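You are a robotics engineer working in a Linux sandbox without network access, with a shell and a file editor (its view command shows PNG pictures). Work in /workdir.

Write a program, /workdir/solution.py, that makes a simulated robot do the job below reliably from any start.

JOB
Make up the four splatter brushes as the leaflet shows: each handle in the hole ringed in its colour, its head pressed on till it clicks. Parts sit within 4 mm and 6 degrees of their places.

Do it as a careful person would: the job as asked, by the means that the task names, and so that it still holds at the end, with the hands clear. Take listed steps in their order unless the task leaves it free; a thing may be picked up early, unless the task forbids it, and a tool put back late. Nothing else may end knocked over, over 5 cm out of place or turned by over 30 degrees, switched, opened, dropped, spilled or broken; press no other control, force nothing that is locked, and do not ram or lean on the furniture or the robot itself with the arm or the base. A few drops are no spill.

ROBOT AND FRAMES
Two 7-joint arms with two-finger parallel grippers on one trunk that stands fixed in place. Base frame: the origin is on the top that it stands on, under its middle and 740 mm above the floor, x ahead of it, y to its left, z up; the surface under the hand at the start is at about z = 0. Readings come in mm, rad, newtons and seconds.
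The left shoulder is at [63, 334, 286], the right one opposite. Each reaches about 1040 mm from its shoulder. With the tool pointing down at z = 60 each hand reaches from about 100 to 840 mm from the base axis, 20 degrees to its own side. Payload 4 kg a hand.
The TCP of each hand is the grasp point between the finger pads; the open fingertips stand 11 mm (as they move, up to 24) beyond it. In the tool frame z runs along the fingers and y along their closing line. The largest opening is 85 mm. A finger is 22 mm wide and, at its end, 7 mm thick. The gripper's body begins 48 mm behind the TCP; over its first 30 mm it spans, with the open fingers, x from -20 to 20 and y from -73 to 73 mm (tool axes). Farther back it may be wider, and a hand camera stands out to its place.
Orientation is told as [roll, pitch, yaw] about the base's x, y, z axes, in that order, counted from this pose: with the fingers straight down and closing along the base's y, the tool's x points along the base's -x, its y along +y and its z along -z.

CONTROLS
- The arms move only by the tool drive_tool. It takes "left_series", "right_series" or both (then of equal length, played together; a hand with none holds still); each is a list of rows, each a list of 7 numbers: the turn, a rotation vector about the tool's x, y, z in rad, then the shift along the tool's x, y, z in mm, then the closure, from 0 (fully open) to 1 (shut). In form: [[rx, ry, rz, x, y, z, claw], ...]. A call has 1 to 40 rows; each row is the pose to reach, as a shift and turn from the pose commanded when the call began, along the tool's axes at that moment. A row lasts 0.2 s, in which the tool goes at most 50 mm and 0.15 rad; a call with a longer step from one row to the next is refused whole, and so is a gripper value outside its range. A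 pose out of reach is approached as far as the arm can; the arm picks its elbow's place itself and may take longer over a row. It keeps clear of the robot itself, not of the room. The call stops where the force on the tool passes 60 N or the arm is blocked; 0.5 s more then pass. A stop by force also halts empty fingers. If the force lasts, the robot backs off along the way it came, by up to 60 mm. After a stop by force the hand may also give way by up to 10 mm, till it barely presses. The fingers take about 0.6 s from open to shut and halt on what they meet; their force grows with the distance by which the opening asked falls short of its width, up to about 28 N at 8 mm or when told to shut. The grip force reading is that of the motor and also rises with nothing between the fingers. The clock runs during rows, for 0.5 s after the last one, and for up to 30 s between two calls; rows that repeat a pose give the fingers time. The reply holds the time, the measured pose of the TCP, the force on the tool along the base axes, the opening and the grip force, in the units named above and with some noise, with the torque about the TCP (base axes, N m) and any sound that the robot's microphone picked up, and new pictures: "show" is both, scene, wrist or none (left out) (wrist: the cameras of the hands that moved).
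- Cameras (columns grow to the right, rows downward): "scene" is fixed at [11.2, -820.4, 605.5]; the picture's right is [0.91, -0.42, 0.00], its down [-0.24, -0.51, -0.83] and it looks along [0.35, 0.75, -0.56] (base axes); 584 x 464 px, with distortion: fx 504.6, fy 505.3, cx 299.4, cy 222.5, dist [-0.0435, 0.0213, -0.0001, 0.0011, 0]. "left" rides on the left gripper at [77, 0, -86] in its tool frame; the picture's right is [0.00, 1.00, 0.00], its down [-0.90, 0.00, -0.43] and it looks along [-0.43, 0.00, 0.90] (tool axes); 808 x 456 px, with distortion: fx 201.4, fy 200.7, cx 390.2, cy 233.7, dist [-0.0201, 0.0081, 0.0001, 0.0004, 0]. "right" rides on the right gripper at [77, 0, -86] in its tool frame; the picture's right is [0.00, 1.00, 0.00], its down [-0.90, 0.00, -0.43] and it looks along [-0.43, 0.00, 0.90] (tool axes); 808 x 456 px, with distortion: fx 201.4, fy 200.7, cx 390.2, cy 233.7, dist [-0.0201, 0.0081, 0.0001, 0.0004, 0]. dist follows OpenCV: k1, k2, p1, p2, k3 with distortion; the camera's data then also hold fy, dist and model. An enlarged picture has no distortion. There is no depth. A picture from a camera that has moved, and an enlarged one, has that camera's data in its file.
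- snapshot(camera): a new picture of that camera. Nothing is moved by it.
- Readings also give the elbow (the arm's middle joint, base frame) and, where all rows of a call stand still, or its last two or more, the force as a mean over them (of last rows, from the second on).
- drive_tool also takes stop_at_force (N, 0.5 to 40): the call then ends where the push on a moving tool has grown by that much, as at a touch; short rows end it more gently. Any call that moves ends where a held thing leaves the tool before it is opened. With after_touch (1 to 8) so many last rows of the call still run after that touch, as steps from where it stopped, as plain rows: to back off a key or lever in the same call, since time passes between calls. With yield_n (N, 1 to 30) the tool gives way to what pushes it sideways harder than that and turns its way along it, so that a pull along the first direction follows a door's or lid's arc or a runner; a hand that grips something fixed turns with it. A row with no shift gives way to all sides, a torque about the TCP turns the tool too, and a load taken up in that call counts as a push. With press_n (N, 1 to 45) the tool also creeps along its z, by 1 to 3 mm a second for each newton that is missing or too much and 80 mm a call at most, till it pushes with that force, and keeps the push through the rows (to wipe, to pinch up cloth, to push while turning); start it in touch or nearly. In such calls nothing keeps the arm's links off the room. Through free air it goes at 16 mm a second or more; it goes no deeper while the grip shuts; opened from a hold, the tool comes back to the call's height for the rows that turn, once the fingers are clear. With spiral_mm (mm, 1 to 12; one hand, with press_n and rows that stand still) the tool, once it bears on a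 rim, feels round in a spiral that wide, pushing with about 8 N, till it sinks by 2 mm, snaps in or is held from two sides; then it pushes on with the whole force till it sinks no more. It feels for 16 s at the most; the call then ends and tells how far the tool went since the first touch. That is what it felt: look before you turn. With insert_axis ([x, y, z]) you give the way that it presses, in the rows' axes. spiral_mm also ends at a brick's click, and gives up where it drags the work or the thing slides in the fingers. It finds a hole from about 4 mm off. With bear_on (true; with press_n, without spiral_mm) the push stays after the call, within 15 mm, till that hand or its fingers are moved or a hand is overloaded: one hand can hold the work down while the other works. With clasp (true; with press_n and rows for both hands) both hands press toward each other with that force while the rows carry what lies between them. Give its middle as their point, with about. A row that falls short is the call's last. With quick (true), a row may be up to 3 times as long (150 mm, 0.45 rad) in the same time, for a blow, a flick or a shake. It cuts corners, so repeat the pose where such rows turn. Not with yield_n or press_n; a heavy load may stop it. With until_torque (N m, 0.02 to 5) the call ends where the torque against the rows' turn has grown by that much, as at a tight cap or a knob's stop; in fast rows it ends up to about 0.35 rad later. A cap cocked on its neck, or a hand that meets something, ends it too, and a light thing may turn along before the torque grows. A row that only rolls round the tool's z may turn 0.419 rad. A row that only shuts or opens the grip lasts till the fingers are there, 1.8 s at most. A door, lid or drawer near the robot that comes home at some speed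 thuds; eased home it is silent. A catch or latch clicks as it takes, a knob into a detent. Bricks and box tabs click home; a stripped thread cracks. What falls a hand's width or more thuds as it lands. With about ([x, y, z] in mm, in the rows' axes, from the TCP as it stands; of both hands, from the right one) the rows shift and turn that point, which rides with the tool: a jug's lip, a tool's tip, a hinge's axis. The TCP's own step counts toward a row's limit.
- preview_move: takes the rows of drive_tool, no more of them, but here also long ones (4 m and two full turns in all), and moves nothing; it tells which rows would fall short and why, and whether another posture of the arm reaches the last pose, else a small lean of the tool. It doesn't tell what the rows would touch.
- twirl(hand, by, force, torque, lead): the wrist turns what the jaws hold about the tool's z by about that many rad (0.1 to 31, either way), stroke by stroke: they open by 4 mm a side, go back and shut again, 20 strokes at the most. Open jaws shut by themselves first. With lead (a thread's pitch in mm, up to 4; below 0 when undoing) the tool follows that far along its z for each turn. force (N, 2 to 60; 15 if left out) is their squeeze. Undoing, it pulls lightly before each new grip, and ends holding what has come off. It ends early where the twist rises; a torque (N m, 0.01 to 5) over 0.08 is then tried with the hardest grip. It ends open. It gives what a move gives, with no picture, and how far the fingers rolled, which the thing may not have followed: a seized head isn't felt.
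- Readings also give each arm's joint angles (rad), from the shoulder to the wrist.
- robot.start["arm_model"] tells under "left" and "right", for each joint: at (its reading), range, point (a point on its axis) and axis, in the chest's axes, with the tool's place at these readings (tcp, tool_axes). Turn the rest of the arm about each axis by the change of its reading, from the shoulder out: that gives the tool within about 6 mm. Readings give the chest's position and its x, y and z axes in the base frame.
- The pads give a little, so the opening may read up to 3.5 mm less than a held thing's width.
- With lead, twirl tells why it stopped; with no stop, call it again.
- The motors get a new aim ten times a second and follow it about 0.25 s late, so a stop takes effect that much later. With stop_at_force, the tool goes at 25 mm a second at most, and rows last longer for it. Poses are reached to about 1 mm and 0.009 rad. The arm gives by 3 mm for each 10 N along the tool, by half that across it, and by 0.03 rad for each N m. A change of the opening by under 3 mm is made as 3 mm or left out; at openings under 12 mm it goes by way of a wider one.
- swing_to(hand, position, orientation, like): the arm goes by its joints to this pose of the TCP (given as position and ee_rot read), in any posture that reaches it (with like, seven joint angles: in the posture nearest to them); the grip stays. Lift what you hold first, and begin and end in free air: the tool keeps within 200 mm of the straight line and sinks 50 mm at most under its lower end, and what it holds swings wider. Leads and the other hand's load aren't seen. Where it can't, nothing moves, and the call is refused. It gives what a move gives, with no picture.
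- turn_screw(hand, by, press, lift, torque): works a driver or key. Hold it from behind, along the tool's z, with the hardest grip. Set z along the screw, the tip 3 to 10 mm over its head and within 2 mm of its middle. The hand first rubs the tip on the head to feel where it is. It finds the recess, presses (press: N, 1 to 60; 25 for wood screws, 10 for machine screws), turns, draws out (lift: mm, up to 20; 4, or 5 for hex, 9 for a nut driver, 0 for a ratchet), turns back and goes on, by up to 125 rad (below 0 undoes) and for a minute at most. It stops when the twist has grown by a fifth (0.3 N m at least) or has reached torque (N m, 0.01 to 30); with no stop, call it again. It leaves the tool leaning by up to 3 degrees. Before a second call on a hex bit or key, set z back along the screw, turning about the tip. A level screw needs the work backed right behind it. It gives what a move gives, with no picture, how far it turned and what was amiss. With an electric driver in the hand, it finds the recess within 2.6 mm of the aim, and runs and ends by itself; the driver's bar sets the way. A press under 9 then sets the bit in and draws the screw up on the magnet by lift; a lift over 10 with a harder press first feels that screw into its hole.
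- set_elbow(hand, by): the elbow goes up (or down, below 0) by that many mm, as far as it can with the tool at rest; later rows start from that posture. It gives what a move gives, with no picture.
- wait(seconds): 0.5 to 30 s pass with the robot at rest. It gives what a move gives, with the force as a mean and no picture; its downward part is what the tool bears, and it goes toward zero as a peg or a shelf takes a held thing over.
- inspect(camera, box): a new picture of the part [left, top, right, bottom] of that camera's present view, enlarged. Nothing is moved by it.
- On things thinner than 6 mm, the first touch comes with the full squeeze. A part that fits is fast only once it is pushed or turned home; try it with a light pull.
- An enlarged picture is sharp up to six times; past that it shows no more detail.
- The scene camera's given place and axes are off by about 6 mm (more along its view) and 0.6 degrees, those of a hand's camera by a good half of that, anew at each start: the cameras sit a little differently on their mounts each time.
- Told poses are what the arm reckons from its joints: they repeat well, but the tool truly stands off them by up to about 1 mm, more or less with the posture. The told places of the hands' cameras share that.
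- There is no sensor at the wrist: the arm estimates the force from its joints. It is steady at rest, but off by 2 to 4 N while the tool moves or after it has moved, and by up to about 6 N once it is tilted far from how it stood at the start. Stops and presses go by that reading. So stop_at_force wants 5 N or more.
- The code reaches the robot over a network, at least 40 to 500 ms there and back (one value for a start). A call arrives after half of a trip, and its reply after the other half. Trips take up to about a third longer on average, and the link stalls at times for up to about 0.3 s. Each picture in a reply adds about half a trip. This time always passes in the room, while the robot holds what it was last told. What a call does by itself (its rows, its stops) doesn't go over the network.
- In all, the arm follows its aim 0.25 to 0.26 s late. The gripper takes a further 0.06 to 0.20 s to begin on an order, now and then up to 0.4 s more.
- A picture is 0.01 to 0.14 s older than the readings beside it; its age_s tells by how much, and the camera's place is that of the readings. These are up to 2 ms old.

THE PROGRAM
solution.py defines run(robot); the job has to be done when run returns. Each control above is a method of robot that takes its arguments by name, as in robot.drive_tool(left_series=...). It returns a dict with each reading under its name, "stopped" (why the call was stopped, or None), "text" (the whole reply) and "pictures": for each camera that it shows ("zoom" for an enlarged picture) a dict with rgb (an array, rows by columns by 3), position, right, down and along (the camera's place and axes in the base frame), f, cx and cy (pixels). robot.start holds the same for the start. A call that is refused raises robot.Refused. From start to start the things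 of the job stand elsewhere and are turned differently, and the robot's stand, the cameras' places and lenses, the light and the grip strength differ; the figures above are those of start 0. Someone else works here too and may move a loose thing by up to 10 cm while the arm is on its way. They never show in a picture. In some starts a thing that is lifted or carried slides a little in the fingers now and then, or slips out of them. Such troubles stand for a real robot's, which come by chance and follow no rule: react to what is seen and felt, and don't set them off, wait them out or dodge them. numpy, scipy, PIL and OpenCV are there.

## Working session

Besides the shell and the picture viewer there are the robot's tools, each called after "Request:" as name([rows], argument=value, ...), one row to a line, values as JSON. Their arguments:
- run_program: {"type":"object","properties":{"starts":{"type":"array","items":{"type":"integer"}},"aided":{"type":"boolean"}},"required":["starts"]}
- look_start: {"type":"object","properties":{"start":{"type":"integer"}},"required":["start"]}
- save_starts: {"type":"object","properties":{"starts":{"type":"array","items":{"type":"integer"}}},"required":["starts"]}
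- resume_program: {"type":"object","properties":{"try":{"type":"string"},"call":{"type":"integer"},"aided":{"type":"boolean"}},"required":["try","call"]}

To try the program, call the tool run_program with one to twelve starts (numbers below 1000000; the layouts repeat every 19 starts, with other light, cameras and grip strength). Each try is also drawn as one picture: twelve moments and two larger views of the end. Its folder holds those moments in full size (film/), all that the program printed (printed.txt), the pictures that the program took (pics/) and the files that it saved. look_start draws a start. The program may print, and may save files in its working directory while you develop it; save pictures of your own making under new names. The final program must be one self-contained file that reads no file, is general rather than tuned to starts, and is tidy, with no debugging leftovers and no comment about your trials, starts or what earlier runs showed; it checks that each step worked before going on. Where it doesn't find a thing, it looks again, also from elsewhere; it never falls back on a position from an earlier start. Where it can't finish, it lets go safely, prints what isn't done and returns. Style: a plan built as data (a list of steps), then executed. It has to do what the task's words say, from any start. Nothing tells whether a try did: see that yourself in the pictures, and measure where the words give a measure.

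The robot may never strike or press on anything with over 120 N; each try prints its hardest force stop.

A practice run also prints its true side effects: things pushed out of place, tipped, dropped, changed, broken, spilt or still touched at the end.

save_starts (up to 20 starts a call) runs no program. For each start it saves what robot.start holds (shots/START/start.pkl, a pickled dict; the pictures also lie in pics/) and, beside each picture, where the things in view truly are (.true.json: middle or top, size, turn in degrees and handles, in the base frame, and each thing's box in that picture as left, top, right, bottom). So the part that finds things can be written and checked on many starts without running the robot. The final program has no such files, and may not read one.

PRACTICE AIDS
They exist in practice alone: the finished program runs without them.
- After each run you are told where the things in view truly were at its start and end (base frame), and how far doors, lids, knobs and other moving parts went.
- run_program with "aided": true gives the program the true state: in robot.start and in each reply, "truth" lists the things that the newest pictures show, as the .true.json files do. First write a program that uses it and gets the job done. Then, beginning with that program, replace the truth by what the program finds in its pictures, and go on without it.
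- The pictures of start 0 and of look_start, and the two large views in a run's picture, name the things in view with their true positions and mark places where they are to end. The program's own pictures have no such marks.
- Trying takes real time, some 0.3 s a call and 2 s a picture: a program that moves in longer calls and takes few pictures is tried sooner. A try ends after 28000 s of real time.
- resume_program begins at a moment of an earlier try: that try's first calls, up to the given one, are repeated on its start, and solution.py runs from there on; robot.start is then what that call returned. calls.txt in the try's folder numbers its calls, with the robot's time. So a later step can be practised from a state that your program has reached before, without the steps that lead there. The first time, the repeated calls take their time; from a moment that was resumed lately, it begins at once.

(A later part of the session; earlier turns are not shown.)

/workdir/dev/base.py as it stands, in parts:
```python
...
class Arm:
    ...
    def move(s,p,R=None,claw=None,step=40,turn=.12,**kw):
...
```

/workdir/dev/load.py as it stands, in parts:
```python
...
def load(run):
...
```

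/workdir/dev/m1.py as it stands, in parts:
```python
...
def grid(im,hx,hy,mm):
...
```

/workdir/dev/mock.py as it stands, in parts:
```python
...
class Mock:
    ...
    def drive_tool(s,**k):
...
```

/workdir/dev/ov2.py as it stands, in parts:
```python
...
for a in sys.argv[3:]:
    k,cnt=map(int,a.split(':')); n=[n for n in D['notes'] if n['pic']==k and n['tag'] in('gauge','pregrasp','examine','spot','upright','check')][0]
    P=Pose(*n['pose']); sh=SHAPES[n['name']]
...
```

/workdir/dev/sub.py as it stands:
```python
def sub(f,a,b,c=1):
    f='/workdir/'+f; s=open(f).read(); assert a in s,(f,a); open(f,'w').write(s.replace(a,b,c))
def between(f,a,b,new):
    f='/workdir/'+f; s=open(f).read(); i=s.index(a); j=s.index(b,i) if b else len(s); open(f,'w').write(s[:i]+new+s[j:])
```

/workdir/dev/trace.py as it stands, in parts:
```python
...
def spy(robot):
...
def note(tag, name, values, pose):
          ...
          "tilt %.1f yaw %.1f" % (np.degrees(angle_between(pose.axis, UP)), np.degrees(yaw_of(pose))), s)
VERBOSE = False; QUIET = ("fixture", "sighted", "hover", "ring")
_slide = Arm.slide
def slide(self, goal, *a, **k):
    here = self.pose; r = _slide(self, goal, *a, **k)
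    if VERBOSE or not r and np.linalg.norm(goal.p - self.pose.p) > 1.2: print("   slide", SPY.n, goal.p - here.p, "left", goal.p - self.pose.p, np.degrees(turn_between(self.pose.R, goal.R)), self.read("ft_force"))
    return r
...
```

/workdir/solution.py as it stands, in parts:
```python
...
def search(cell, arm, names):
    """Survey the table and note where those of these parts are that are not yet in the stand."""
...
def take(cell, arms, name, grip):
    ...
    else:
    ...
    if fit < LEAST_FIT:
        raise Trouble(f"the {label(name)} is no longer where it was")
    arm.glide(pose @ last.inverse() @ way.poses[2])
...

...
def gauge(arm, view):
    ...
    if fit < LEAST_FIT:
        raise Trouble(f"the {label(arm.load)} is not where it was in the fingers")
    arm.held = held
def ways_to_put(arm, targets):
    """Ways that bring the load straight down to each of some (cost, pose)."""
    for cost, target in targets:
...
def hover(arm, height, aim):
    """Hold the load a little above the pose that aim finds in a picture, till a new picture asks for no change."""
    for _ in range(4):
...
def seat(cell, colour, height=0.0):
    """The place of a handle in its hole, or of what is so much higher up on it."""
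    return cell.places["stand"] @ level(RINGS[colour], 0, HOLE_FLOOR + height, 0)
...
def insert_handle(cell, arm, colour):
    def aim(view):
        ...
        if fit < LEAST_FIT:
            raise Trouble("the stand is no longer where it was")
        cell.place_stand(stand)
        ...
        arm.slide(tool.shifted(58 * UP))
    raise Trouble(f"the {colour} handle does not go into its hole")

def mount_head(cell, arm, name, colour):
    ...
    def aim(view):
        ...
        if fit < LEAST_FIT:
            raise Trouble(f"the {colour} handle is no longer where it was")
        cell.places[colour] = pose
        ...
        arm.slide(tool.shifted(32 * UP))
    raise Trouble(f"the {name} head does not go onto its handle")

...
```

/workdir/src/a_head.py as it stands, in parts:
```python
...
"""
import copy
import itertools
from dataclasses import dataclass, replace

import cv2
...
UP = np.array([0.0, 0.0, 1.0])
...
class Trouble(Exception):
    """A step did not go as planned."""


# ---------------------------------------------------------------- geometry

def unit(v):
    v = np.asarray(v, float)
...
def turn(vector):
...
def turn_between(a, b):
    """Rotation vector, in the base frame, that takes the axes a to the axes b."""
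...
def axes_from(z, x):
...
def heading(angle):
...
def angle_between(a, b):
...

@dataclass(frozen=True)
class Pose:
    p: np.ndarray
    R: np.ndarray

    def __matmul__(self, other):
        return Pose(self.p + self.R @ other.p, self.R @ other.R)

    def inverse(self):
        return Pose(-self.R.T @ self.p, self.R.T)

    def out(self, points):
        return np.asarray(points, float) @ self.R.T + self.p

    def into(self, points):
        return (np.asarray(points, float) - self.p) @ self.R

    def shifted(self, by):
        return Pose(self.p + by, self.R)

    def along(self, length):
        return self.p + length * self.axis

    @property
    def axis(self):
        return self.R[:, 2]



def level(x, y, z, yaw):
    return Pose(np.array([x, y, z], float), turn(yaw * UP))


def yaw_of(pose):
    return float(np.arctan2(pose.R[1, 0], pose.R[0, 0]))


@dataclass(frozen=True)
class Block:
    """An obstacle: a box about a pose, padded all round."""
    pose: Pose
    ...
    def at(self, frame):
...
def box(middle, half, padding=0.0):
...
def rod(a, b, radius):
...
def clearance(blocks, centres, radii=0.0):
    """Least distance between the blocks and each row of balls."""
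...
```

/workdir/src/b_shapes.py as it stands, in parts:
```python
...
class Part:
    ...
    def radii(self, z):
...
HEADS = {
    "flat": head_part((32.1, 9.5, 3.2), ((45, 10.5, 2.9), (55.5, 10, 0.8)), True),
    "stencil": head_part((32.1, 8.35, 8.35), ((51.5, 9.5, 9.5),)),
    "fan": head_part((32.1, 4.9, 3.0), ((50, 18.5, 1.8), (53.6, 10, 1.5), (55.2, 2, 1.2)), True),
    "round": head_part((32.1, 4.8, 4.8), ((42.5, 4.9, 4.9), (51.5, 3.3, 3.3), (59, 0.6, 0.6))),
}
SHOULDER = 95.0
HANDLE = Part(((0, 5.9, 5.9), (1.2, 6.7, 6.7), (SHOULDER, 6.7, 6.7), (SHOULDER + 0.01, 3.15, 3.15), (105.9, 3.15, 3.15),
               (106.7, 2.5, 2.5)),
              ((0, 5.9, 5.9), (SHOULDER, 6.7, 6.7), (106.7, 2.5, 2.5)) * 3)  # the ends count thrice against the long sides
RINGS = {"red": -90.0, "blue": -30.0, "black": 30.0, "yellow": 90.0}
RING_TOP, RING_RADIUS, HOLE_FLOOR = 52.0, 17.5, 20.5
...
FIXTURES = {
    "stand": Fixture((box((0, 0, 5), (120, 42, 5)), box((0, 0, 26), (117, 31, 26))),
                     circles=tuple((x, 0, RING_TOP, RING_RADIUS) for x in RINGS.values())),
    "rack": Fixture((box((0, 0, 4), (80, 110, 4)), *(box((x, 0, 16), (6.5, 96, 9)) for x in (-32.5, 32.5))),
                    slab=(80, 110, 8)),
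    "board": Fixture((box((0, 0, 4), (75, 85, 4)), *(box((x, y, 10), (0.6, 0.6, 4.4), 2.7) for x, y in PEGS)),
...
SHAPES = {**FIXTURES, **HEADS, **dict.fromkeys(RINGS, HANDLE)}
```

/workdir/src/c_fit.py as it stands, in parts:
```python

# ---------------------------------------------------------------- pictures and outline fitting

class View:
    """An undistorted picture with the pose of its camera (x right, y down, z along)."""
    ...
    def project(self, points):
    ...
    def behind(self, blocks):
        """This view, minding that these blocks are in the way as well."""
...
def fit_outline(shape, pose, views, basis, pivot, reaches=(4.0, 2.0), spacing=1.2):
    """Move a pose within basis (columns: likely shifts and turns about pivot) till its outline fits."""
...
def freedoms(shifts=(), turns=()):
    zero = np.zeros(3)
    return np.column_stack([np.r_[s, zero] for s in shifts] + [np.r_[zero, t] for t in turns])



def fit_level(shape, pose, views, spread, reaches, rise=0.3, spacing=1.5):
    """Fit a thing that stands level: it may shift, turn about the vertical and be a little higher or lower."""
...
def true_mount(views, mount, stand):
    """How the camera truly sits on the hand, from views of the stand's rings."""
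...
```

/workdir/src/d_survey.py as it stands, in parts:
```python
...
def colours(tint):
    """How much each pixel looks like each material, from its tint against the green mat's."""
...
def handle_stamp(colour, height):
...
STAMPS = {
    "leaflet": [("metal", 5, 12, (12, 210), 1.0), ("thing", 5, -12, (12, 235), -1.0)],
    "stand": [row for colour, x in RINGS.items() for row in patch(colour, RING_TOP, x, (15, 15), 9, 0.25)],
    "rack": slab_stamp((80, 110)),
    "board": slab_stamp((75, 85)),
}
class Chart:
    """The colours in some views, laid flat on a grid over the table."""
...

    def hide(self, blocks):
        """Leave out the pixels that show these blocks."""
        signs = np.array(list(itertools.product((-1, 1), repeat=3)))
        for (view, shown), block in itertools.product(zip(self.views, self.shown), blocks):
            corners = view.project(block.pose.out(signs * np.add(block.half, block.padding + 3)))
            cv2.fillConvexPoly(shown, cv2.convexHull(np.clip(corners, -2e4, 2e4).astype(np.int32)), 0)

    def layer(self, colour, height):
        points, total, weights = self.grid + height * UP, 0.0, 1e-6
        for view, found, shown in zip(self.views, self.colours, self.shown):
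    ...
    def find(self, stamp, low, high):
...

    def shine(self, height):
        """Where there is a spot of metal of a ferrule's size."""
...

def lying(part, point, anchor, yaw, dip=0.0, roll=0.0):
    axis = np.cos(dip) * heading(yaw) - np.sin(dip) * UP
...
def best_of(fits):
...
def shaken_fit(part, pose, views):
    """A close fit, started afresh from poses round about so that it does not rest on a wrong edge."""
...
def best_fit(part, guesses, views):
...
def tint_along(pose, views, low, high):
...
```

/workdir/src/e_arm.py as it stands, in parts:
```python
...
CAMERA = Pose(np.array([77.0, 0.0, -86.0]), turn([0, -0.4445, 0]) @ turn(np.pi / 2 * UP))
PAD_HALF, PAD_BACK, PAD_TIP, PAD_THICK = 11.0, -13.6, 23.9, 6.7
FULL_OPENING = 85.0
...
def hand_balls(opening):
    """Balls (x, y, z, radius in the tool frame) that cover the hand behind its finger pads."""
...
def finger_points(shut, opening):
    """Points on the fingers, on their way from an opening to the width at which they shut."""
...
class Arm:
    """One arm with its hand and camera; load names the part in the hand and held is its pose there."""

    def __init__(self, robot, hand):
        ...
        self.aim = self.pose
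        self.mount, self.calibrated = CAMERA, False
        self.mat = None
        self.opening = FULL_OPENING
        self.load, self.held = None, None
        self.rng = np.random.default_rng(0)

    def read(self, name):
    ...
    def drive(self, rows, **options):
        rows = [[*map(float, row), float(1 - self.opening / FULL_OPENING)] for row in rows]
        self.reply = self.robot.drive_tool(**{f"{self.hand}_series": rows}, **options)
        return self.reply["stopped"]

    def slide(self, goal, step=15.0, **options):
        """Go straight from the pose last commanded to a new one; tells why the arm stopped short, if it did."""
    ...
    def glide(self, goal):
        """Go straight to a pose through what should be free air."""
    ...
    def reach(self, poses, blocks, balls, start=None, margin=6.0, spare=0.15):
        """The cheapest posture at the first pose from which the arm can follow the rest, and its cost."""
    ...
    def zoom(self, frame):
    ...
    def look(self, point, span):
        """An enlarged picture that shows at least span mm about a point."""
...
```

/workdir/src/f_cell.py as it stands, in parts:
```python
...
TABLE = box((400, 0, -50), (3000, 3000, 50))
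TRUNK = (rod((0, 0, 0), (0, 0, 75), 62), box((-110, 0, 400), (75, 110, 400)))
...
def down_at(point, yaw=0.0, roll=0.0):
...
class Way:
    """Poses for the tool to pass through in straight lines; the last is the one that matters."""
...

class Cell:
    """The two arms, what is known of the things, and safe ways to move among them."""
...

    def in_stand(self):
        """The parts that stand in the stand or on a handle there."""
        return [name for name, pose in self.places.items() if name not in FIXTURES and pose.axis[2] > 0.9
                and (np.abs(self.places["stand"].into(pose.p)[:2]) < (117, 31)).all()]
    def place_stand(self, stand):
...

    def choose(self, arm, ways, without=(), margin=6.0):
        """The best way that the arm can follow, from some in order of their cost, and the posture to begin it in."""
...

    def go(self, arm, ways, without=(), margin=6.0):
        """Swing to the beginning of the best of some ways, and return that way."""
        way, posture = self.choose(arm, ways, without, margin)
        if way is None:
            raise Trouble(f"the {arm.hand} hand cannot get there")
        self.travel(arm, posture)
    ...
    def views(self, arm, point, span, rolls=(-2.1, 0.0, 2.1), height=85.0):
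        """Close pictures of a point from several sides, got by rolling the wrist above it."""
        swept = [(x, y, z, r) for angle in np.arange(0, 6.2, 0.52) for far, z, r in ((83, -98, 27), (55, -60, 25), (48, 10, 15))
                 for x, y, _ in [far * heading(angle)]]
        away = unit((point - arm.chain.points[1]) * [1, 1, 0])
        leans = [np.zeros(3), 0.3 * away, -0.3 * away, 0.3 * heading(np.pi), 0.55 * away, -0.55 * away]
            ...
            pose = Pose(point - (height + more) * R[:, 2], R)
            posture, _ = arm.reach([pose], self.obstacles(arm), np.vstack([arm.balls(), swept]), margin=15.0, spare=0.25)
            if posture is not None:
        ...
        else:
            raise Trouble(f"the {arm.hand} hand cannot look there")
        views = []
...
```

View /workdir/runs/022_start4/film.png

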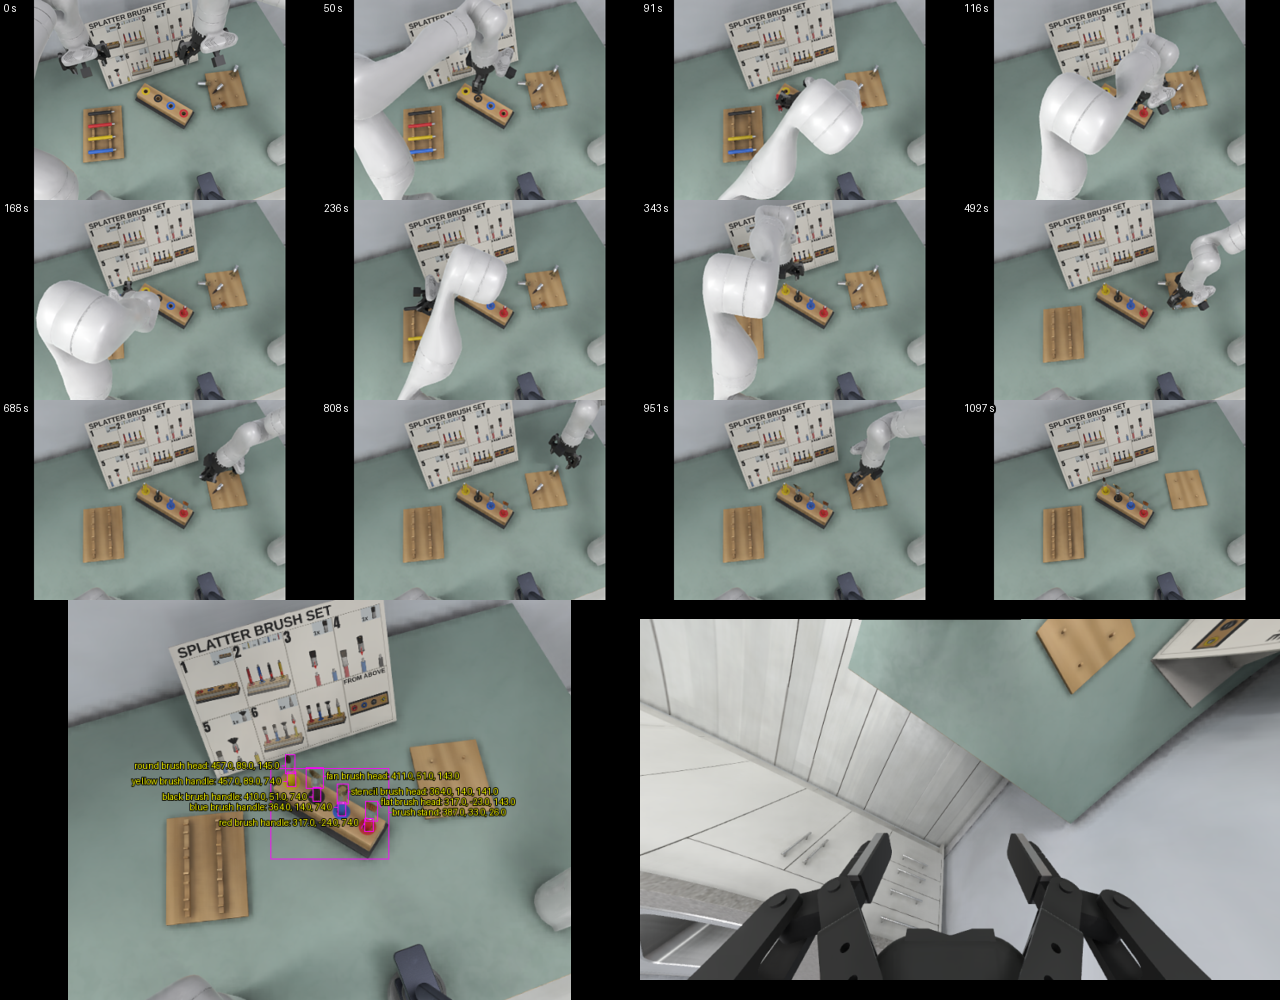

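```bash
cd /workdir && cp -r src src_v1 && cat > /tmp/e1.py <<'EOF'
exec(open('/workdir/dev/sub.py').read())
sub('src/a_head.py', "        return self.R[:, 2]\n\n\n\ndef level", "        return self.R[:, 2]\n\n\ndef level")
sub('src/c_fit.py', "for t in turns])\n\n\n\ndef fit_level", "for t in turns])\n\n\ndef fit_level")
sub('src/c_fit.py', "\n# ---------------------------------------------------------------- pictures and", "\n\n# ---------------------------------------------------------------- pictures and")

# charts: mind each view's own screens; spots of any material
between('src/d_survey.py', "    def hide(self, blocks):", "    def layer(self", '''    def hide(self, blocks):
        """Leave out the pixels that show these blocks, the fingers or their load."""
        signs = np.array(list(itertools.product((-1, 1), repeat=3)))
        for view, shown in zip(self.views, self.shown):
            for block in view.screens + blocks:
                corners = view.project(block.pose.out(signs * np.add(block.half, block.padding + 3)))
                cv2.fillConvexPoly(shown, cv2.convexHull(np.clip(corners, -2e4, 2e4).astype(np.int32)), 0)

''')
between('src/d_survey.py', "    def shine(self, height):", "def lying(", '''    def spottiness(self, colour, height):
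        """Where there is a spot of this colour and of a ferrule's size."""
        layer, size = self.layer(colour, height), 1 / self.pitch
        return cv2.GaussianBlur(layer, (0, 0), 6 * size) - 1.6 * cv2.GaussianBlur(layer, (0, 0), 25 * size)

    def spots(self, colour, least, height=13.0):
        """The places of the spots of a colour, the clearest first."""
        clear = self.spottiness(colour, height)
        peaks = (clear == ndimage.maximum_filter(clear, int(22 / self.pitch) | 1)) & (clear > least)
        return list(self.grid[peaks][np.argsort(-clear[peaks])] + height * UP)


''')

# arm
sub('src/e_arm.py', '''    """One arm with its hand and camera; load names the part in the hand and held is its pose there."""''',
'''    """One arm with its hand and camera.

    load names the part in the hand, held is its pose there and hold the grip it was taken with.
    """''')
sub('src/e_arm.py', '''        self.mount, self.calibrated = CAMERA, False
        self.mat = None
        self.opening = FULL_OPENING
        self.load, self.held = None, None
''', '''        self.mount, self.mat = CAMERA, None
        self.opening = FULL_OPENING
        self.load = self.held = self.hold = None
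        self.deliveries, self.clicked = 0, False
''')
sub('src/e_arm.py', '''        self.reply = self.robot.drive_tool(**{f"{self.hand}_series": rows}, **options)
''', '''        self.reply = self.robot.drive_tool(**{f"{self.hand}_series": rows}, **options)
        self.clicked |= bool(re.search("heard:.*(snap|click)", self.reply["text"]))
''')
sub('src/a_head.py', "import itertools\n", "import itertools\nimport re\n")

# cell
between('src/f_cell.py', "class Cell:", "    def in_stand(self):", '''def choose(arm, ways, blocks, margin):
    """The best way that the arm can follow, from some in order of their cost, and the posture to begin it in."""
    best = (np.inf, None, None)
    for way in itertools.islice(ways, 40):
        if way.cost + 0.6 < best[0]:
            posture, strain = arm.reach(way.poses, blocks, hand_balls(way.opening), margin=margin)
            best = min(best, (way.cost + 0.3 * strain, way, posture), key=lambda choice: choice[0])
    return best[1:]


class Cell:
    """The two arms, what is known of the things, and safe ways to move among them."""

    def __init__(self, robot):
        self.arms = {hand: Arm(robot, hand) for hand in ("left", "right")}
        self.working = self.arms["left"]
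        self.places, self.pressed = {}, set()
        self.troubles, self.upset = 0, False
        scene_camera = robot.start["pictures"].get("scene")
        self.fixed = [TABLE, *TRUNK] + ([box(scene_camera["position"], (0, 0, 0), 50)] if scene_camera else [])

    def other(self, arm):
        return self.arms["left" if arm.hand == "right" else "right"]

    def use(self, arm):
        """Give an arm the table to itself."""
        self.park(self.other(arm))
        self.working = arm
        return arm

    def handy(self, arm, point):
        """Give the table to this arm or, if a point is too far from it, to the other."""
        return self.use(arm if np.linalg.norm((point - arm.chain.points[1])[:2]) < 670 else self.other(arm))

''')
between('src/f_cell.py', "    def choose(self", "    def go(self", "")
sub('src/f_cell.py', "way, posture = self.choose(arm, ways, without, margin)", "way, posture = choose(arm, ways, self.obstacles(arm, without), margin)")
between('src/f_cell.py', "        swept = [", "        away = unit(", '''        balls = arm.balls()
        balls = balls[(balls[:, :2] != 0).any(1) | (balls[:, 2] > 0)]
        swept = [np.column_stack([balls[:, :3] @ turn(angle * UP), balls[:, 3]]) for angle in np.arange(0.52, 6.2, 0.52)]
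''')
sub('src/f_cell.py', "np.vstack([arm.balls(), swept])", "np.vstack([arm.balls(), *swept])")

# holds
between('src/g_holds.py', "@dataclass(frozen=True)\nclass Grip", None, '''@dataclass(frozen=True)
class Grip:
    """A family of holds, each entry from the best choice to the worst.

    slants: degrees between the fingers and the part's axis, and whether the camera is on the
    side of its upper (1) or lower (-1) end; depths: how far the pads reach past the axis;
    fronts: how far they stay from the lower end; openings: of the fingers on their way there;
    widths: the least and the most that they may read once they are shut.
    """
    slants: tuple
    depths: tuple
    fronts: tuple
    openings: tuple
    widths: tuple

    def holds(self, part, pose):
        """(cost, opening, tool pose) of each hold on a part."""
        if is_upright(pose):
            above, rolls, roll_cost = pose.R[:, 0], range(0, 360, 180 if part.bladed else 45), 0.0
        else:
            above, rolls, roll_cost = unit(UP - pose.axis[2] * pose.axis), (0, 10, -10, 20, -20, 32, -32), 0.25
        for choice in itertools.product(*map(enumerate, (self.slants, self.depths, self.fronts, self.openings, rolls))):
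            ranks, ((slant, camera), depth, front, opening, roll) = zip(*choice)
            out = turn(np.radians(roll) * pose.axis) @ above
            sin, cos = np.sin(np.radians(slant)), np.cos(np.radians(slant))
            R = axes_from(-cos * pose.axis - sin * out, camera * (sin * pose.axis - cos * out))
            tips = pose.along(front + PAD_HALF * sin) + (PAD_HALF * abs(cos) - depth) * out
            yield np.dot(ranks, (0.3, 0.8, 0.4, 1.2, roll_cost)), opening, Pose(tips - PAD_TIP * R[:, 2], R)


# A slanting hold lets the hand take a lying part and turn it upright.
HANDLE_GRIP = Grip(((45, -1), (52, -1), (38, -1), (60, 1), (70, 1)), (11, 8, 5.5, 4), (54, 47, 61, 40, 70), (28, 21), (11, 16))
RAISING_GRIP = Grip(((60, 1), (55, 1), (65, 1), (45, -1), (40, -1)), (6.5, 5.5, 4.5, 3.5), (2.5, 4.5), (28, 23), (14.5, 19.8))
# Any hold will do to move a part out of a tight corner.
FREEING_GRIP = Grip(tuple(itertools.product((90, 70, 110, 125), (1, -1))), (5, 3.5, 2.5), (0, -8, 8, -16, 16, 24), (28, 23), (3, 22))
# Just above a ferrule's taper the pads cannot slide down under a push, and they set a blade square.
BLADE_GRIP = Grip(((0, 1),), (PAD_HALF,), (32,), (28,), (2.2, 7.5))
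FITTING_GRIPS = {
    "flat": BLADE_GRIP,
    "stencil": replace(BLADE_GRIP, fronts=(7,), openings=(32,), widths=(15.5, 20)),
    "fan": BLADE_GRIP,
    "round": replace(BLADE_GRIP, widths=(7.8, 13)),
    **dict.fromkeys(RINGS, HANDLE_GRIP),
}


def free_holds(grip, part, pose, blocks):
    """The holds on a part that the hand can come down to without touching anything else, best first."""
    blocks = [block for block in blocks if block.distance(pose.p) < 350]
    near = [TABLE] + [block for block in blocks if block.distance(pose.along(part.length / 2)) < 90]
    width = 2 * part.radii(12.0)[1]
    bodies = {opening: (hand_balls(opening), finger_points(width, opening)) for opening in grip.openings}
    backs = np.array([0, 5, 12, 25, 45])[:, None, None] * UP
    found = []
    for cost, opening, tool in grip.holds(part, pose):
        balls, points = bodies[opening]
        gap = clearance(near, tool.out(points - backs)).min()
        if gap > 0.8 and clearance(blocks, tool.out(balls[:, :3] - backs), balls[:, 3]).min() > 3:
            found.append((cost + 2 * max(2 - gap, 0), opening, tool))
    return sorted(found, key=lambda hold: hold[0])
''')
sub('src/a_head.py', "def yaw_of(pose):", '''def is_upright(pose):
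    return pose.axis[2] > 0.9


def yaw_of(pose):''')
sub('src/f_cell.py', "and pose.axis[2] > 0.9", "and is_upright(pose)")
EOF
python /tmp/e1.py
cat > src/h_look.py <<'EOF'


# ---------------------------------------------------------------- looking for the things

# Sets of places to look from; y counts towards the looking arm's own side.
LOOKOUTS = (((350, 230, 400), (350, -230, 400)),
            ((400, 380, 380), (330, 60, 420), (400, -180, 380)),
            ((300, 140, 440), (470, 330, 350), (310, -200, 360)))
LEAST_MATCH = {"leaflet": 0.55, "stand": 0.18, "rack": 0.35, "board": 0.3}
LEAST_FIT, FAINT_FIT = 0.2, 0.15
HAIR_TINTS = {"flat": (-0.78, 0.63, -0.48), "stencil": (-0.12, 0.21, -0.18),
              "fan": (-0.14, 0.25, -0.24), "round": (-1.05, 0.26, -0.01)}


def label(name):
    return f"{name} handle" if name in RINGS else f"{name} head" if name in HEADS else name


def overview(cell, arm, attempt):
    """Wide pictures of the whole table, from other places after each failure."""
    cell.use(arm)
    spots, views = np.array(LOOKOUTS[(cell.troubles + attempt) % len(LOOKOUTS)]) * [1, arm.side, 1], []
    for spot in sorted(spots, key=lambda spot: spot[1] * np.sign(-arm.pose.p[1])):
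        cell.go(arm, [Way((down_at(spot, 0, -arm.side * lean),), 20 * lean) for lean in (0, 0.3, 0.5)])
        view = arm.zoom([arm.lens["cx"] - 235, 0, arm.lens["cx"] + 235, 265])
        views.append(view.behind(SHAPES[arm.load].blocks(arm.pose @ arm.held) if arm.load else []))
    return views


def table_chart(views, hidden=()):
    chart = Chart(views, np.arange(70, 700, 3.0), np.arange(-620, 560, 3.0))
    chart.hide([*hidden, *(rod((60, y, 0), (60, y, 250), 48) for y in (-330, 330))])
    return chart


def follow_stand(cell, sighting, views):
    """Keep the stand's closely measured place unless wide views show that it has moved."""
    last, ends = cell.places["stand"], [[-90, 0, 0], [90, 0, 0]]
    fits = [fit_level(FIXTURES["stand"], pose, views, 3.0, (5, 3), spacing=2.5) for pose in (last, sighting)]
    pose, fit = best_of([(fits[0][0], fits[0][1] + 0.05), fits[1]])
    note("follow", "stand", (fits[0][1], fits[1][1], np.abs(pose.out(ends) - last.out(ends)).max()), pose)  #dbg
    if fit > LEAST_FIT and np.abs(pose.out(ends) - last.out(ends)).max() > 3:
        cell.place_stand(pose)


def find_fixtures(cell, arm, views):
    chart = table_chart(views)
    arm.mat = chart.mat
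    for name, low, high in (("leaflet", -0.6, 0.6), ("stand", 0, 2 * np.pi), ("rack", 0, np.pi), ("board", 0, np.pi)):
        pose, match = chart.find(STAMPS[name], low, high)
        if name != "leaflet":
            pose, _ = fit_level(SHAPES[name], pose, views, 5.0, (10, 4), spacing=2.5)
        note("fixture", name, match, pose)  #dbg
        if name == "stand" and name in cell.places:
            follow_stand(cell, pose, views)
        elif match > LEAST_MATCH[name]:
            cell.places[name] = pose
        if name in cell.places:
            chart.hide(SHAPES[name].blocks(cell.places[name]))
        elif name in ("leaflet", "stand"):
            raise Trouble(f"the {name} is not in view")


def handle_guess(chart, colour, heights):
    """The pose of a lying handle that best matches a chart, and how well."""
    (pose, match), height = max(((chart.find(handle_stamp(colour, height), 0, 2 * np.pi), height) for height in heights),
                                key=lambda found: found[0][1])
    return lying(HANDLE, pose.p + height * UP, SHOULDER / 2, yaw_of(pose)), match


def survey(cell, arm, attempt=0):
    """Note where the fixtures and the loose handles are; returns a chart that shows the loose heads."""
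    views = overview(cell, arm, attempt)
    find_fixtures(cell, arm, views)
    chart = table_chart(views, [block for name in ("leaflet", *cell.in_stand())
                                for block in SHAPES[name].blocks(cell.places[name])])
    for colour in RINGS:
        if colour not in (arm.load, *cell.in_stand()):
            cell.places.pop(colour, None)
            guess, match = handle_guess(chart, colour, (25, 9, 59))
            note("sighted", colour, match, guess)  #dbg
            if match > 0.4:
                cell.places[colour] = guess
    return chart


def calibrate(cell, hand):
    """Find the stand, and from its rings how the hand's camera sits on its mount."""
    arm = cell.arms[hand]
    find_fixtures(cell, arm, overview(cell, arm, 0))
    middle = cell.places["stand"].out(RING_TOP * UP)
    views = cell.views(arm, middle, 250, height=75) + cell.views(arm, middle, 250, rolls=(-1.0, 1.2), height=200)
    arm.mount, stand = true_mount(views, CAMERA, cell.places["stand"])
    cell.place_stand(stand)
    note("calibrated", "stand", 0, stand)  #dbg
    return True


def chart_about(arm, views, point, half, pitch):
    steps = np.arange(-half, half, pitch)
    chart = Chart(views, point[0] + steps, point[1] + steps, arm.mat)
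    chart.hide([])
    return chart


def examine_handle(cell, arm, colour, spot):
    """Look closely for a lying handle, and note its pose if it is there."""
    views = cell.views(arm, spot, 140, rolls=(-1.0, 1.0))
    guess, _ = handle_guess(chart_about(arm, views, spot, 85, 2.0), colour, (7, 16, 25, 40, 59))
    guesses = [lying(HANDLE, guess.along(SHOULDER / 2), SHOULDER / 2, np.arctan2(*guess.axis[1::-1]) + flip, dip)
               for flip in (0, np.pi) for dip in (0, -0.3, 0.3)]
    pose, fit = best_fit(HANDLE, guesses, views)
    body, spigot = (colours(tint_along(pose, views, *stretch) - arm.mat) for stretch in ((10, 85), (98, 104)))
    note("examine", colour, (fit, body[colour], spigot["metal"]), pose)  #dbg
    if fit > LEAST_FIT and body[colour] > 0.5 and spigot["metal"] > 0.3:
        cell.places[colour] = pose


def head_fit(arm, name, guesses, views):
    """The pose in which a head best explains the views, and how well its outline and its hair's tint agree."""
    pose, fit = best_fit(HEADS[name], guesses, views)
    off = (tint_along(pose, views, 36, 45) - arm.mat - HAIR_TINTS[name]) / [0.5, 0.12, 0.14]
    note("kind", name, (fit, *off), pose)  #dbg
    return pose, fit - 0.02 * (off ** 2).sum()


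def examine_spot(cell, arm, spot):
    """Look closely at a spot, and note which head is there and how it lies."""
    views = cell.views(arm, spot, 100)
    chart, fits = chart_about(arm, views, spot, 51, 1.5), {}
    shines = {height: chart.spottiness("metal", height)[16:-16, 16:-16] for height in (9, 17, 33, 61)}
    height = max(shines, key=lambda height: shines[height].max())
    ferrule = chart.grid[16:-16, 16:-16].reshape(-1, 3)[shines[height].argmax()] + height * UP
    for name, part in HEADS.items():
        if name not in cell.in_stand():
            guesses = [lying(part, ferrule, 16, yaw, 0.15) for yaw in np.arange(12) * np.pi / 6]
            guesses += [level(*point[:2], 0, yaw) for point in (ferrule, spot) for yaw in (0, np.pi / 2)]
            fits[name] = head_fit(arm, name, guesses, views)
    name = max(fits, key=lambda name: fits[name][1])
    note("spot", name, [fit[1] for fit in fits.values()], fits[name][0])  #dbg
    if fits[name][1] > LEAST_FIT:
        cell.places[name] = fits[name][0]


def examine(cell, arm, name):
    """Look closely where a part was last seen; it is forgotten unless it is still about there."""
    part, last = SHAPES[name], cell.places[name]
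    arm = cell.handy(arm, last.p)
    if is_upright(last):
        views = cell.views(arm, last.along(part.length - 30), 85)
        screens = [block for other in ("stand", *cell.in_stand()) if other != name and other not in RINGS
                   for block in SHAPES[other].blocks(cell.places[other])]
        pose, fit = shaken_fit(part, last, [view.behind(screens) for view in views])
        note("upright", name, fit, pose)  #dbg
        if fit > LEAST_FIT and pose.axis[2] > 0.99:
            cell.places[name] = pose
            return
    del cell.places[name]
    if name in RINGS:
        examine_handle(cell, arm, name, last.along(50))
    else:
        examine_spot(cell, arm, last.along(16))


def search_heads(cell, arm, chart, name):
    """Examine each clear spot of metal that no known head explains, and fainter spots till the head is found."""
    def unexplained(spot):
        known = [cell.places[head].along(16) for head in HEADS if head in cell.places]
        return all(np.linalg.norm(spot - point) > 25 for point in seen + known)

    seen = []
    clear = chart.spots("metal", 0.25)[:6]
    faint = [spot for spot in chart.spots("thing", 0.25) if clearance(cell.things()[1:], spot[None]) > 12][:3]
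    for rank, spot in enumerate(clear + faint + chart.spots("metal", 0.1)[:7]):
        if unexplained(spot) and (name not in cell.places or rank < len(clear) and set(HEADS) - set(cell.in_stand())):
            seen.append(spot)
            with contextlib.suppress(OutOfReach):
                examine_spot(cell, cell.handy(arm, spot), spot)


def locate(cell, arm, name, seat):
    """Make sure where a part is now; one that is not on the table may have dropped into its seat."""
    for attempt in range(4):
        if attempt or name not in cell.places:
            chart = survey(cell, cell.other(arm) if attempt == 2 else arm, attempt)
            if name in HEADS:
                search_heads(cell, arm, chart, name)
        if attempt == 1:
            cell.places.setdefault(name, seat)
        if name in cell.places:
            examine(cell, arm, name)
        if name in cell.places:
            return cell.places[name]
    raise Trouble(f"the {label(name)} is nowhere to be seen")
EOF
cat > src/i_work.py <<'EOF'


# ---------------------------------------------------------------- handling the parts

STAND_OFF, LIFT, RELEASE = 45.0, 60.0, 14.0
FULL_PRESS = 32.0


def ways_to_take(cell, name, grip):
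    for cost, opening, tool in free_holds(grip, SHAPES[name], cell.places[name], cell.things([name])):
        near = tool.shifted(-STAND_OFF * tool.axis)
        yield Way((near.shifted(40 * UP), near, tool), cost, opening)


def squared(held, flat):
    """A pose in the hand as the pads leave it: the axis midway between them, a blade flat against them."""
    return Pose(held.p * [1, 0, 1], axes_from(held.axis * [1, 0, 1], held.R[:, 0] * [1, not flat, 1]))


def take(cell, arm, name, grip):
    """Shut this hand on a part, or else the other; returns the arm that did, or None if neither gets there."""
    part, last, ways = SHAPES[name], cell.places[name], list(ways_to_take(cell, name, grip))
    arm = next((arm for arm in (arm, cell.other(arm)) if choose(arm, ways, cell.things([name]), 2.0)[0]), None)
    if arm is None:
        return None
    way = cell.go(cell.use(arm), ways, [name], 2.0)
    arm.opening = way.opening
    arm.glide(way.poses[1])
    middle = last.along(part.length / 2)
    pose, fit = fit_outline(part, last, [arm.look(middle, 1.5 * part.length)],
                            freedoms(np.diag([1.0, 1.0, 0.3]), [0.02 * UP]), middle, (3.5,))
    note("pregrasp", name, (fit, arm.side, way.cost, way.opening, *last.into(pose.p)), pose)  #dbg
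    if fit < FAINT_FIT:
        raise Trouble(f"the {label(name)} is no longer where it was")
    arm.glide(pose @ last.inverse() @ way.poses[2])
    arm.grip(0)
    note("shut", name, (arm.width, *arm.read("ft_force")), pose)  #dbg
    del cell.places[name]
    if not grip.widths[0] < arm.width < grip.widths[1]:
        arm.grip(way.opening)
        raise Trouble(f"the fingers did not shut on the {label(name)}")
    arm.load, arm.hold, arm.held = name, grip, squared(arm.pose.inverse() @ pose, grip is BLADE_GRIP)
    arm.deliveries, arm.clicked = 0, False
    return arm


def check_hold(arm):
    if arm.width < 1.8:
        name, arm.load = arm.load, None
        raise Trouble(f"the {label(name)} slipped out of the fingers")


def gauge(arm):
    """Measure anew how the load sits in the fingers; returns the view, or None if the load is not made out in it."""
    check_hold(arm)
    part, tool = SHAPES[arm.load], arm.pose
    view = arm.look(tool.out(arm.held.along(0.2 * part.length)), 1.7 * part.length)
    pivot = arm.held.along(arm.held.into([0, 0, PAD_TIP - 10])[2])
    x, y, z = tool.R.T
    basis = freedoms([1.5 * x, 0.3 * y, 1.5 * z], [0.01 * x, 0.05 * y, 0.01 * z])
    slips = [Pose(pivot - turn([0, swivel, 0]) @ pivot, turn([0, swivel, 0])) for swivel in (0.15, -0.15, 0.35, -0.35)]
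    slips += [Pose(length * arm.held.axis, np.eye(3)) for length in (-10, -5, 5)]
    fits = [fit_outline(part, tool @ slip @ arm.held, [view], basis, tool.out(pivot), (4, 2))
            for slip in [level(0, 0, 0, 0)] + slips]
    pose, fit = best_of([(fits[0][0], fits[0][1] + 0.03)] + fits[1:])
    held = tool.inverse() @ pose
    note("gauge", arm.load, (fits[0][1], max(f[1] for f in fits[1:]), *(held.p - arm.held.p), np.degrees(turn_between(arm.held.R, held.R))[1]), pose)  #dbg
    if fit < LEAST_FIT:
        return None
    arm.held = held
    return view


def ways_to_put(arm, targets):
    """Ways that bring the load straight down to each of some (cost, pose)."""
    tools = [(cost, target @ arm.held.inverse()) for cost, target in sorted(targets, key=lambda target: target[0])]
    return [Way((tool.shifted((LIFT + 30) * UP), tool.shifted(45 * UP), tool), cost, arm.width + RELEASE)
            for cost, tool in tools]


def carry(cell, arm, ways):
    """Carry the load to the beginning of the best of some ways, and return the pose that it is to end in."""
    check_hold(arm)
    way = cell.go(arm, ways, margin=2.0)
    check_hold(arm)
    return way.poses[-1] @ arm.held


def headings(point, count):
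    return [level(*point, yaw) for yaw in np.arange(count) * 2 * np.pi / count]


def least_turned(target, arm, bladed=False):
    """The pose that lays the load's axis, and maybe its blade, along a target's with the least turn."""
    x = (arm.pose @ arm.held).R[:, 0]
    return Pose(target.p, axes_from(target.axis, target.R[:, 0] * np.sign(x @ target.R[:, 0]) if bladed else x))


def draw_back(arm):
    """Take the empty hand away along its fingers, and open it wide."""
    arm.glide(arm.pose.shifted(-STAND_OFF * arm.pose.axis))
    arm.glide(arm.pose.shifted(25 * UP))
    arm.grip(FULL_OPENING)


def let_go(cell, arm):
    """Stop pushing, open the fingers, note where the load was left and draw back."""
    check_hold(arm)
    arm.slide(arm.pose)
    arm.load, cell.places[arm.load] = None, arm.pose @ arm.held
    arm.grip(arm.width + RELEASE)
    draw_back(arm)


def free_spots(cell, arm, room):
    """(cost, place) of the handiest places on the bare mat that have this much room round them."""
    spots = np.array(list(itertools.product(range(250, 541, 20), range(-500, 401, 20), [10])), float)
    gap = clearance(cell.things()[1:], spots[:, None])
    span = np.linalg.norm((spots - arm.chain.points[1])[:, :2], axis=1)
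    cost = np.linalg.norm(spots - arm.pose.p, axis=1) / 200 + np.abs(span - 450) / 150 + np.maximum(room + 30 - gap, 0) / 15
    chosen = []
    for k in np.argsort(cost):
        if gap[k] > room and all(np.linalg.norm(spots[k] - spot) > 70 for _, spot in chosen):
            chosen.append((cost[k], spots[k] * [1, 1, 0]))
    return chosen[:5]


def ways_to_stand(cell, arm):
    return ways_to_put(arm, [(cost, pose) for cost, spot in free_spots(cell, arm, 55) for pose in headings(spot, 8)])


def ways_to_lay(cell, arm):
    """Ways to lay the load on the mat, the hand above it and its lower end towards the shoulder."""
    part, targets = SHAPES[arm.load], []
    rolled = Pose(np.zeros(3), axes_from(UP, arm.held.R.T @ [0.01, 0, -1])).inverse()
    for cost, spot in free_spots(cell, arm, part.length / 2 + 35):
        away = np.arctan2(*(spot - arm.chain.points[1])[1::-1])
        for swerve in (0, 0.6, -0.6, 1.3, -1.3, 2.2, -2.2, np.pi):
            axis = heading(away + swerve)
            targets.append((cost + abs(swerve), Pose(spot + 9.5 * UP - part.length / 2 * axis, axes_from(axis, UP)) @ rolled))
    return ways_to_put(arm, targets)


def put_aside(cell, arm):
    """Stand the head in the hand on the mat if its hold allows that, else lay the load there."""
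    ways = ways_to_stand(cell, arm) if arm.load in HEADS and arm.hold is not FREEING_GRIP else []
    if choose(arm, ways, cell.obstacles(arm), 2.0)[0] is None:
        ways = ways_to_lay(cell, arm)
    target = carry(cell, arm, ways)
    arm.glide((target @ arm.held.inverse()).shifted(50 * UP))
    gauge(arm)
    tool = least_turned(target, arm) @ arm.held.inverse()
    if not arm.slide(tool.shifted(16 * UP), step=5.0, stop_at_force=12):
        arm.slide(tool.shifted(-8 * UP), step=1.5, stop_at_force=6)
    note("down", arm.load, (arm.pose.p[2] - tool.p[2], *arm.read("ft_force")), arm.pose @ arm.held)  #dbg
    let_go(cell, arm)


def hover(arm, height, aim):
    """Hold the load a little above the pose that aim finds in a picture, till a new picture asks for no change."""
    for _ in range(4):
        view = gauge(arm)
        if view is None:
            raise Trouble(f"the {label(arm.load)} is not where it was in the fingers")
        tool = aim(view) @ arm.held.inverse()
        goal, here = tool.shifted(height * UP), arm.pose
        if np.linalg.norm(goal.p - here.p) < 3 and np.linalg.norm(turn_between(here.R, goal.R)) < 0.04:
            break
        arm.glide(goal)
    return tool


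def seat(cell, colour, height=0.0):
    """The place of a handle in its hole, or of what is so much higher up on it."""
    return cell.places["stand"] @ level(RINGS[colour], 0, HOLE_FLOOR + height, 0)


def sits(pose, place, above=2.2):
    """Whether a part stands at a place, and no more than so far above it."""
    off = place.into(pose.p)
    return np.linalg.norm(off[:2]) < 3.5 and -3.5 < off[2] < above and angle_between(pose.axis, UP) < 0.08


def insert_handle(cell, arm, colour):
    """Bring the handle in the hand down into its hole."""
    def aim(view):
        stand, fit = fit_level(FIXTURES["stand"], cell.places["stand"], [view], 1.5, (5, 2))
        note("ring", "stand", (fit, *cell.places["stand"].into(stand.p)), stand)  #dbg
        if fit < LEAST_FIT:
            raise Trouble("the stand is no longer where it was")
        cell.place_stand(stand)
        return least_turned(seat(cell, colour), arm)

    target = carry(cell, arm, ways_to_put(arm, [(0, pose) for pose in headings(seat(cell, colour).p, 16)]))
    arm.glide((target @ arm.held.inverse()).shifted(58 * UP))
    for _ in range(3):
        tool = hover(arm, 58, aim)
        arm.glide(tool.shifted(40 * UP))
        arm.slide(tool.shifted(-3 * UP), step=3.0, stop_at_force=14)
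        note("insert", colour, (arm.pose.p[2] - tool.p[2], *arm.read("ft_force")), arm.pose @ arm.held)  #dbg
        if arm.pose.p[2] < tool.p[2] + 12:
            return let_go(cell, arm)
        arm.slide(tool.shifted(58 * UP))
    raise Trouble(f"the {colour} handle does not go into its hole")


def mount_head(cell, arm, name, colour):
    """Bring the head in the hand down over the handle's spigot, and press it home."""
    def aim(view):
        last = cell.places[colour]
        x, y, _ = np.eye(3)
        pose, fit = fit_outline(HANDLE, last, [view], freedoms([x, y, 0.2 * UP], [0.01 * x, 0.01 * y]), last.along(15), (4, 2))
        note("spigot", colour, (fit, *(pose.along(107) - last.along(107))), pose)  #dbg
        if fit < FAINT_FIT:
            raise Trouble(f"the {colour} handle is no longer where it was")
        cell.places[colour] = pose
        return Pose(pose.along(SHOULDER), target.R)

    place, count = seat(cell, colour, SHOULDER), 2 if HEADS[name].bladed else 8
    target = carry(cell, arm, ways_to_put(arm, [(0, place @ pose) for pose in headings((0, 0, 0), count)]))
    arm.glide((target @ arm.held.inverse()).shifted(32 * UP))
    for _ in range(3):
        tool = hover(arm, 32, aim)
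        arm.glide(tool.shifted(17 * UP))
        arm.slide(tool.shifted(-1 * UP), step=1.5, stop_at_force=7)
        note("mount", name, (arm.pose.p[2] - tool.p[2], *arm.read("ft_force")), arm.pose @ arm.held)  #dbg
        if arm.pose.p[2] < tool.p[2] + 7.5:
            return press_home(cell, arm)
        arm.slide(tool.shifted(32 * UP))
    raise Trouble(f"the {name} head does not go onto its handle")


def press_home(cell, arm):
    """Push the head down a little at a time till it clicks or takes the full force, and let go."""
    rest = arm.read("ft_force")[2]
    for _ in range(18):
        if arm.clicked or arm.read("ft_force")[2] - rest > FULL_PRESS:
            cell.pressed.add(arm.load)
            break
        arm.slide(arm.aim.shifted(-2.4 * UP), step=0.8)
        check_hold(arm)
    note("press", arm.load, (arm.clicked, _, arm.width, *arm.read("ft_force")), arm.pose @ arm.held)  #dbg
    let_go(cell, arm)


def reseat_head(cell, arm, name, place):
    """Turn a head that is on its spigot to the right heading and press it home, without lifting it."""
    home = name in cell.pressed and sits(cell.places[name], place)
    arm = take(cell, arm, name, FITTING_GRIPS[name])
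    if arm is None:
        raise Trouble(f"the {name} head cannot be gripped on its handle")
    arm.clicked |= home
    target = least_turned(Pose((arm.pose @ arm.held).p, place.R), arm, HEADS[name].bladed)
    arm.slide(target @ arm.held.inverse(), stop_at_force=12)
    press_home(cell, arm)


def pick_up(cell, arm, name):
    """Lift a part in the most useful hold that its place allows, or else a neighbour that hems it in."""
    def distance(other):
        return np.linalg.norm(cell.places[other].along(30) - cell.places[name].along(30))

    loose = set(cell.places) - set(FIXTURES) - set(cell.in_stand())
    for part in sorted(filter(lambda other: distance(other) < 110, loose | {name}), key=distance):
        raising = part in HEADS and not is_upright(cell.places[part])
        for grip in (RAISING_GRIP if raising else FITTING_GRIPS[part], FREEING_GRIP):
            taker = take(cell, arm, part, grip)
            if taker is not None:
                cell.pressed.discard(part)
                taker.glide(taker.pose.shifted(LIFT * UP))
                return check_hold(taker)
    raise Trouble(f"the {label(name)} cannot be gripped where it is")


def ready_to_deliver(arm, name):
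    """Whether the hand has this part in the hold for fitting it, and has not yet failed twice with that hold."""
    arm.deliveries += 1
    return arm.load == name and arm.hold is FITTING_GRIPS[name] and arm.deliveries <= 2
EOF
cat > src/j_plan.py <<'EOF'


# ---------------------------------------------------------------- the job
# Each move brings its step nearer to its goal, and returns True only once the goal is seen to hold.

def raise_hands(cell):
    for arm in cell.arms.values():
        arm.slide(arm.pose.shifted(max(380 - arm.pose.p[2], 0) * UP), step=40)
    return all(arm.pose.p[2] > 350 for arm in cell.arms.values())


def set_handle(cell, colour):
    if ready_to_deliver(cell.working, colour):
        insert_handle(cell, cell.working, colour)
    elif cell.working.load:
        put_aside(cell, cell.working)
    elif sits(locate(cell, cell.arms["left"], colour, seat(cell, colour)), seat(cell, colour)):
        return True
    else:
        pick_up(cell, cell.arms["left"], colour)
    return False


def fit_head(cell, name, colour):
    if colour not in cell.in_stand():
        raise Trouble(f"the {colour} handle is not in the stand")
    if ready_to_deliver(cell.working, name):
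        mount_head(cell, cell.working, name, colour)
    elif cell.working.load:
        put_aside(cell, cell.working)
    else:
        pose = locate(cell, cell.arms["right"], name, seat(cell, colour, SHOULDER))
        place = seat(cell, colour, SHOULDER)
        twist = np.arcsin(abs(pose.R[:, 0] @ place.R[:, 1])) * HEADS[name].bladed
        if name in cell.pressed and sits(pose, place) and twist < 0.17:
            return True
        if sits(pose, place, above=9):
            reseat_head(cell, cell.arms["right"], name, place)
        else:
            pick_up(cell, cell.arms["right"], name)
    return False


@dataclass(frozen=True)
class Step:
    goal: str
    move: object
    details: tuple = ()


BRUSHES = (("flat", "red"), ("stencil", "blue"), ("fan", "black"), ("round", "yellow"))
PLAN = [
    Step("raise the hands", raise_hands),
    *(Step(f"calibrate the {hand} camera", calibrate, (hand,)) for hand in ("right", "left")),
    *(Step(f"stand the {colour} handle in its hole", set_handle, (colour,)) for _, colour in BRUSHES),
    *(Step(f"press the {head} head onto the {colour} handle", fit_head, (head, colour)) for head, colour in BRUSHES),
    *(Step(f"check the {head} brush once more", fit_head, (head, colour)) for head, colour in BRUSHES[:-1]),
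]
MOVES_PER_STEP = 24


def get_clear(arm):
    """Take a hand, with or without its load, away from whatever it is near."""
    if arm.load and arm.width < 1.8:
        arm.load = None
    arm.aim = arm.pose if arm.at(arm.aim) else arm.aim
    if arm.load:
        arm.glide(arm.pose.shifted(np.clip(260 - arm.pose.p[2], 0, LIFT + 30) * UP))
    elif arm.pose.p[2] < 230:
        draw_back(arm)
    else:
        arm.grip(FULL_OPENING)


def carry_out(cell, step):
    """Repeat a step's move till its goal holds; after any trouble, get clear and look over the table first."""
    for _ in range(MOVES_PER_STEP):
        try:
            if cell.upset:
                get_clear(cell.working)
                if "stand" in cell.places:
                    survey(cell, cell.working)
                cell.upset = False
            if step.move(cell, *step.details):
                return True
        except (Trouble, cell.working.robot.Refused) as trouble:
            print(f"Trouble while trying to {step.goal}: {trouble}")
            cell.troubles, cell.upset = cell.troubles + 1, True
            if cell.troubles > 6: return False  #dbg
    return False


def finish(cell):
    """Put down whatever is still held, and take the hands away."""
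    arm = cell.working
    with contextlib.suppress(Trouble, arm.robot.Refused):
        if cell.upset:
            get_clear(arm)
        if arm.load:
            put_aside(cell, arm)
    with contextlib.suppress(Trouble, arm.robot.Refused):
        if arm.load:
            arm.slide(arm.pose.shifted(-arm.pose.p[2] * UP), step=5.0, stop_at_force=10)
            let_go(cell, arm)
    with contextlib.suppress(Trouble, arm.robot.Refused):
        cell.park(arm)


def run(robot):
    robot = spy(robot)  #dbg
    cell = Cell(robot)
    undone = list(itertools.dropwhile(lambda step: carry_out(cell, step), PLAN))
    finish(cell)
    for step in undone:
        print(f"Not done: {step.goal}")
    if not undone:
        print("All four brushes are made up.")
EOF
python - <<'EOF'
exec(open('/workdir/dev/sub.py').read())
sub('src/a_head.py', "import copy\n", "import contextlib\nimport copy\n")
sub('src/a_head.py', '''    """A step did not go as planned."""
''', '''    """A step did not go as planned."""


class OutOfReach(Trouble):
    """The arm has no posture for what it was to do, and has not moved."""
''')
sub('src/f_cell.py', 'raise Trouble(f"the {arm.hand} hand cannot get there")', 'raise OutOfReach(f"the {arm.hand} hand cannot get there")')
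sub('src/f_cell.py', 'raise Trouble(f"the {arm.hand} hand cannot look there")', 'raise OutOfReach(f"the {arm.hand} hand cannot look there")')
sub('src/j_plan.py', "    arm.aim = arm.pose if arm.at(arm.aim) else arm.aim\n", "")
sub('dev/trace.py', 'QUIET = ("fixture", "sighted", "hover", "ring")', 'QUIET = ("fixture", "sighted", "hover", "ring", "kind")')
EOF
cat dev/mock.py; dev/build.sh dev/trace.py
```

```text
from common import *
import json
exec(open('/workdir/dev/dbg.py').read())
def truth_of(s):
    T={}
    for f in glob.glob(f'/workdir/shots/{s}/pics/*.true.json'):
        for t in json.load(open(f))['things']: T[t['name']]=t
    return list(T.values())
class Mock:
    class Refused(Exception): pass
    def __init__(s,n):
        s.start=pickle.load(open(f'/workdir/shots/{n}/start.pkl','rb')); s.start['truth']=truth_of(n); s.r=dict(s.start); s.ch={h:Chain(s.start,h) for h in('left','right')}; s.dist=0; s.n=0
    def put(s,h,q):
        s.dist+=np.abs(q-s.r[h+'_joint angles']).max(); s.n+=1
        p,R,_,_=s.ch[h].forward(q); s.r=dict(s.r); s.r[h+'_position']=p[0]; s.r[h+'_ee_rot']=Rotation.from_matrix(R[0]@TOOL_DOWN).as_euler('xyz'); s.r[h+'_joint angles']=q; return s.r
    def swing_to(s,hand,position,orientation,like): return s.put(hand,np.array(like))
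    def drive_tool(s,**k):
        for h in ('left','right'):
            if h+'_series' in k:
                q=np.array(s.r[h+'_joint angles'])[None]; p,R,_,_=s.ch[h].forward(q); P=Pose(p[0],R[0])
                for row in k[h+'_series']: q,ok=s.ch[h].solve(P@Pose(np.array(row[3:6]),turn(row[:3])),q)
                if not ok[0]: print('   (short)')
                s.put(h,q[0])
        return s.r
    def inspect(s,camera,box): return {'pictures':{'zoom':dict(rgb=np.zeros((8,8,3)),f=1,cx=0,cy=0)}}
1680 solution.py
```

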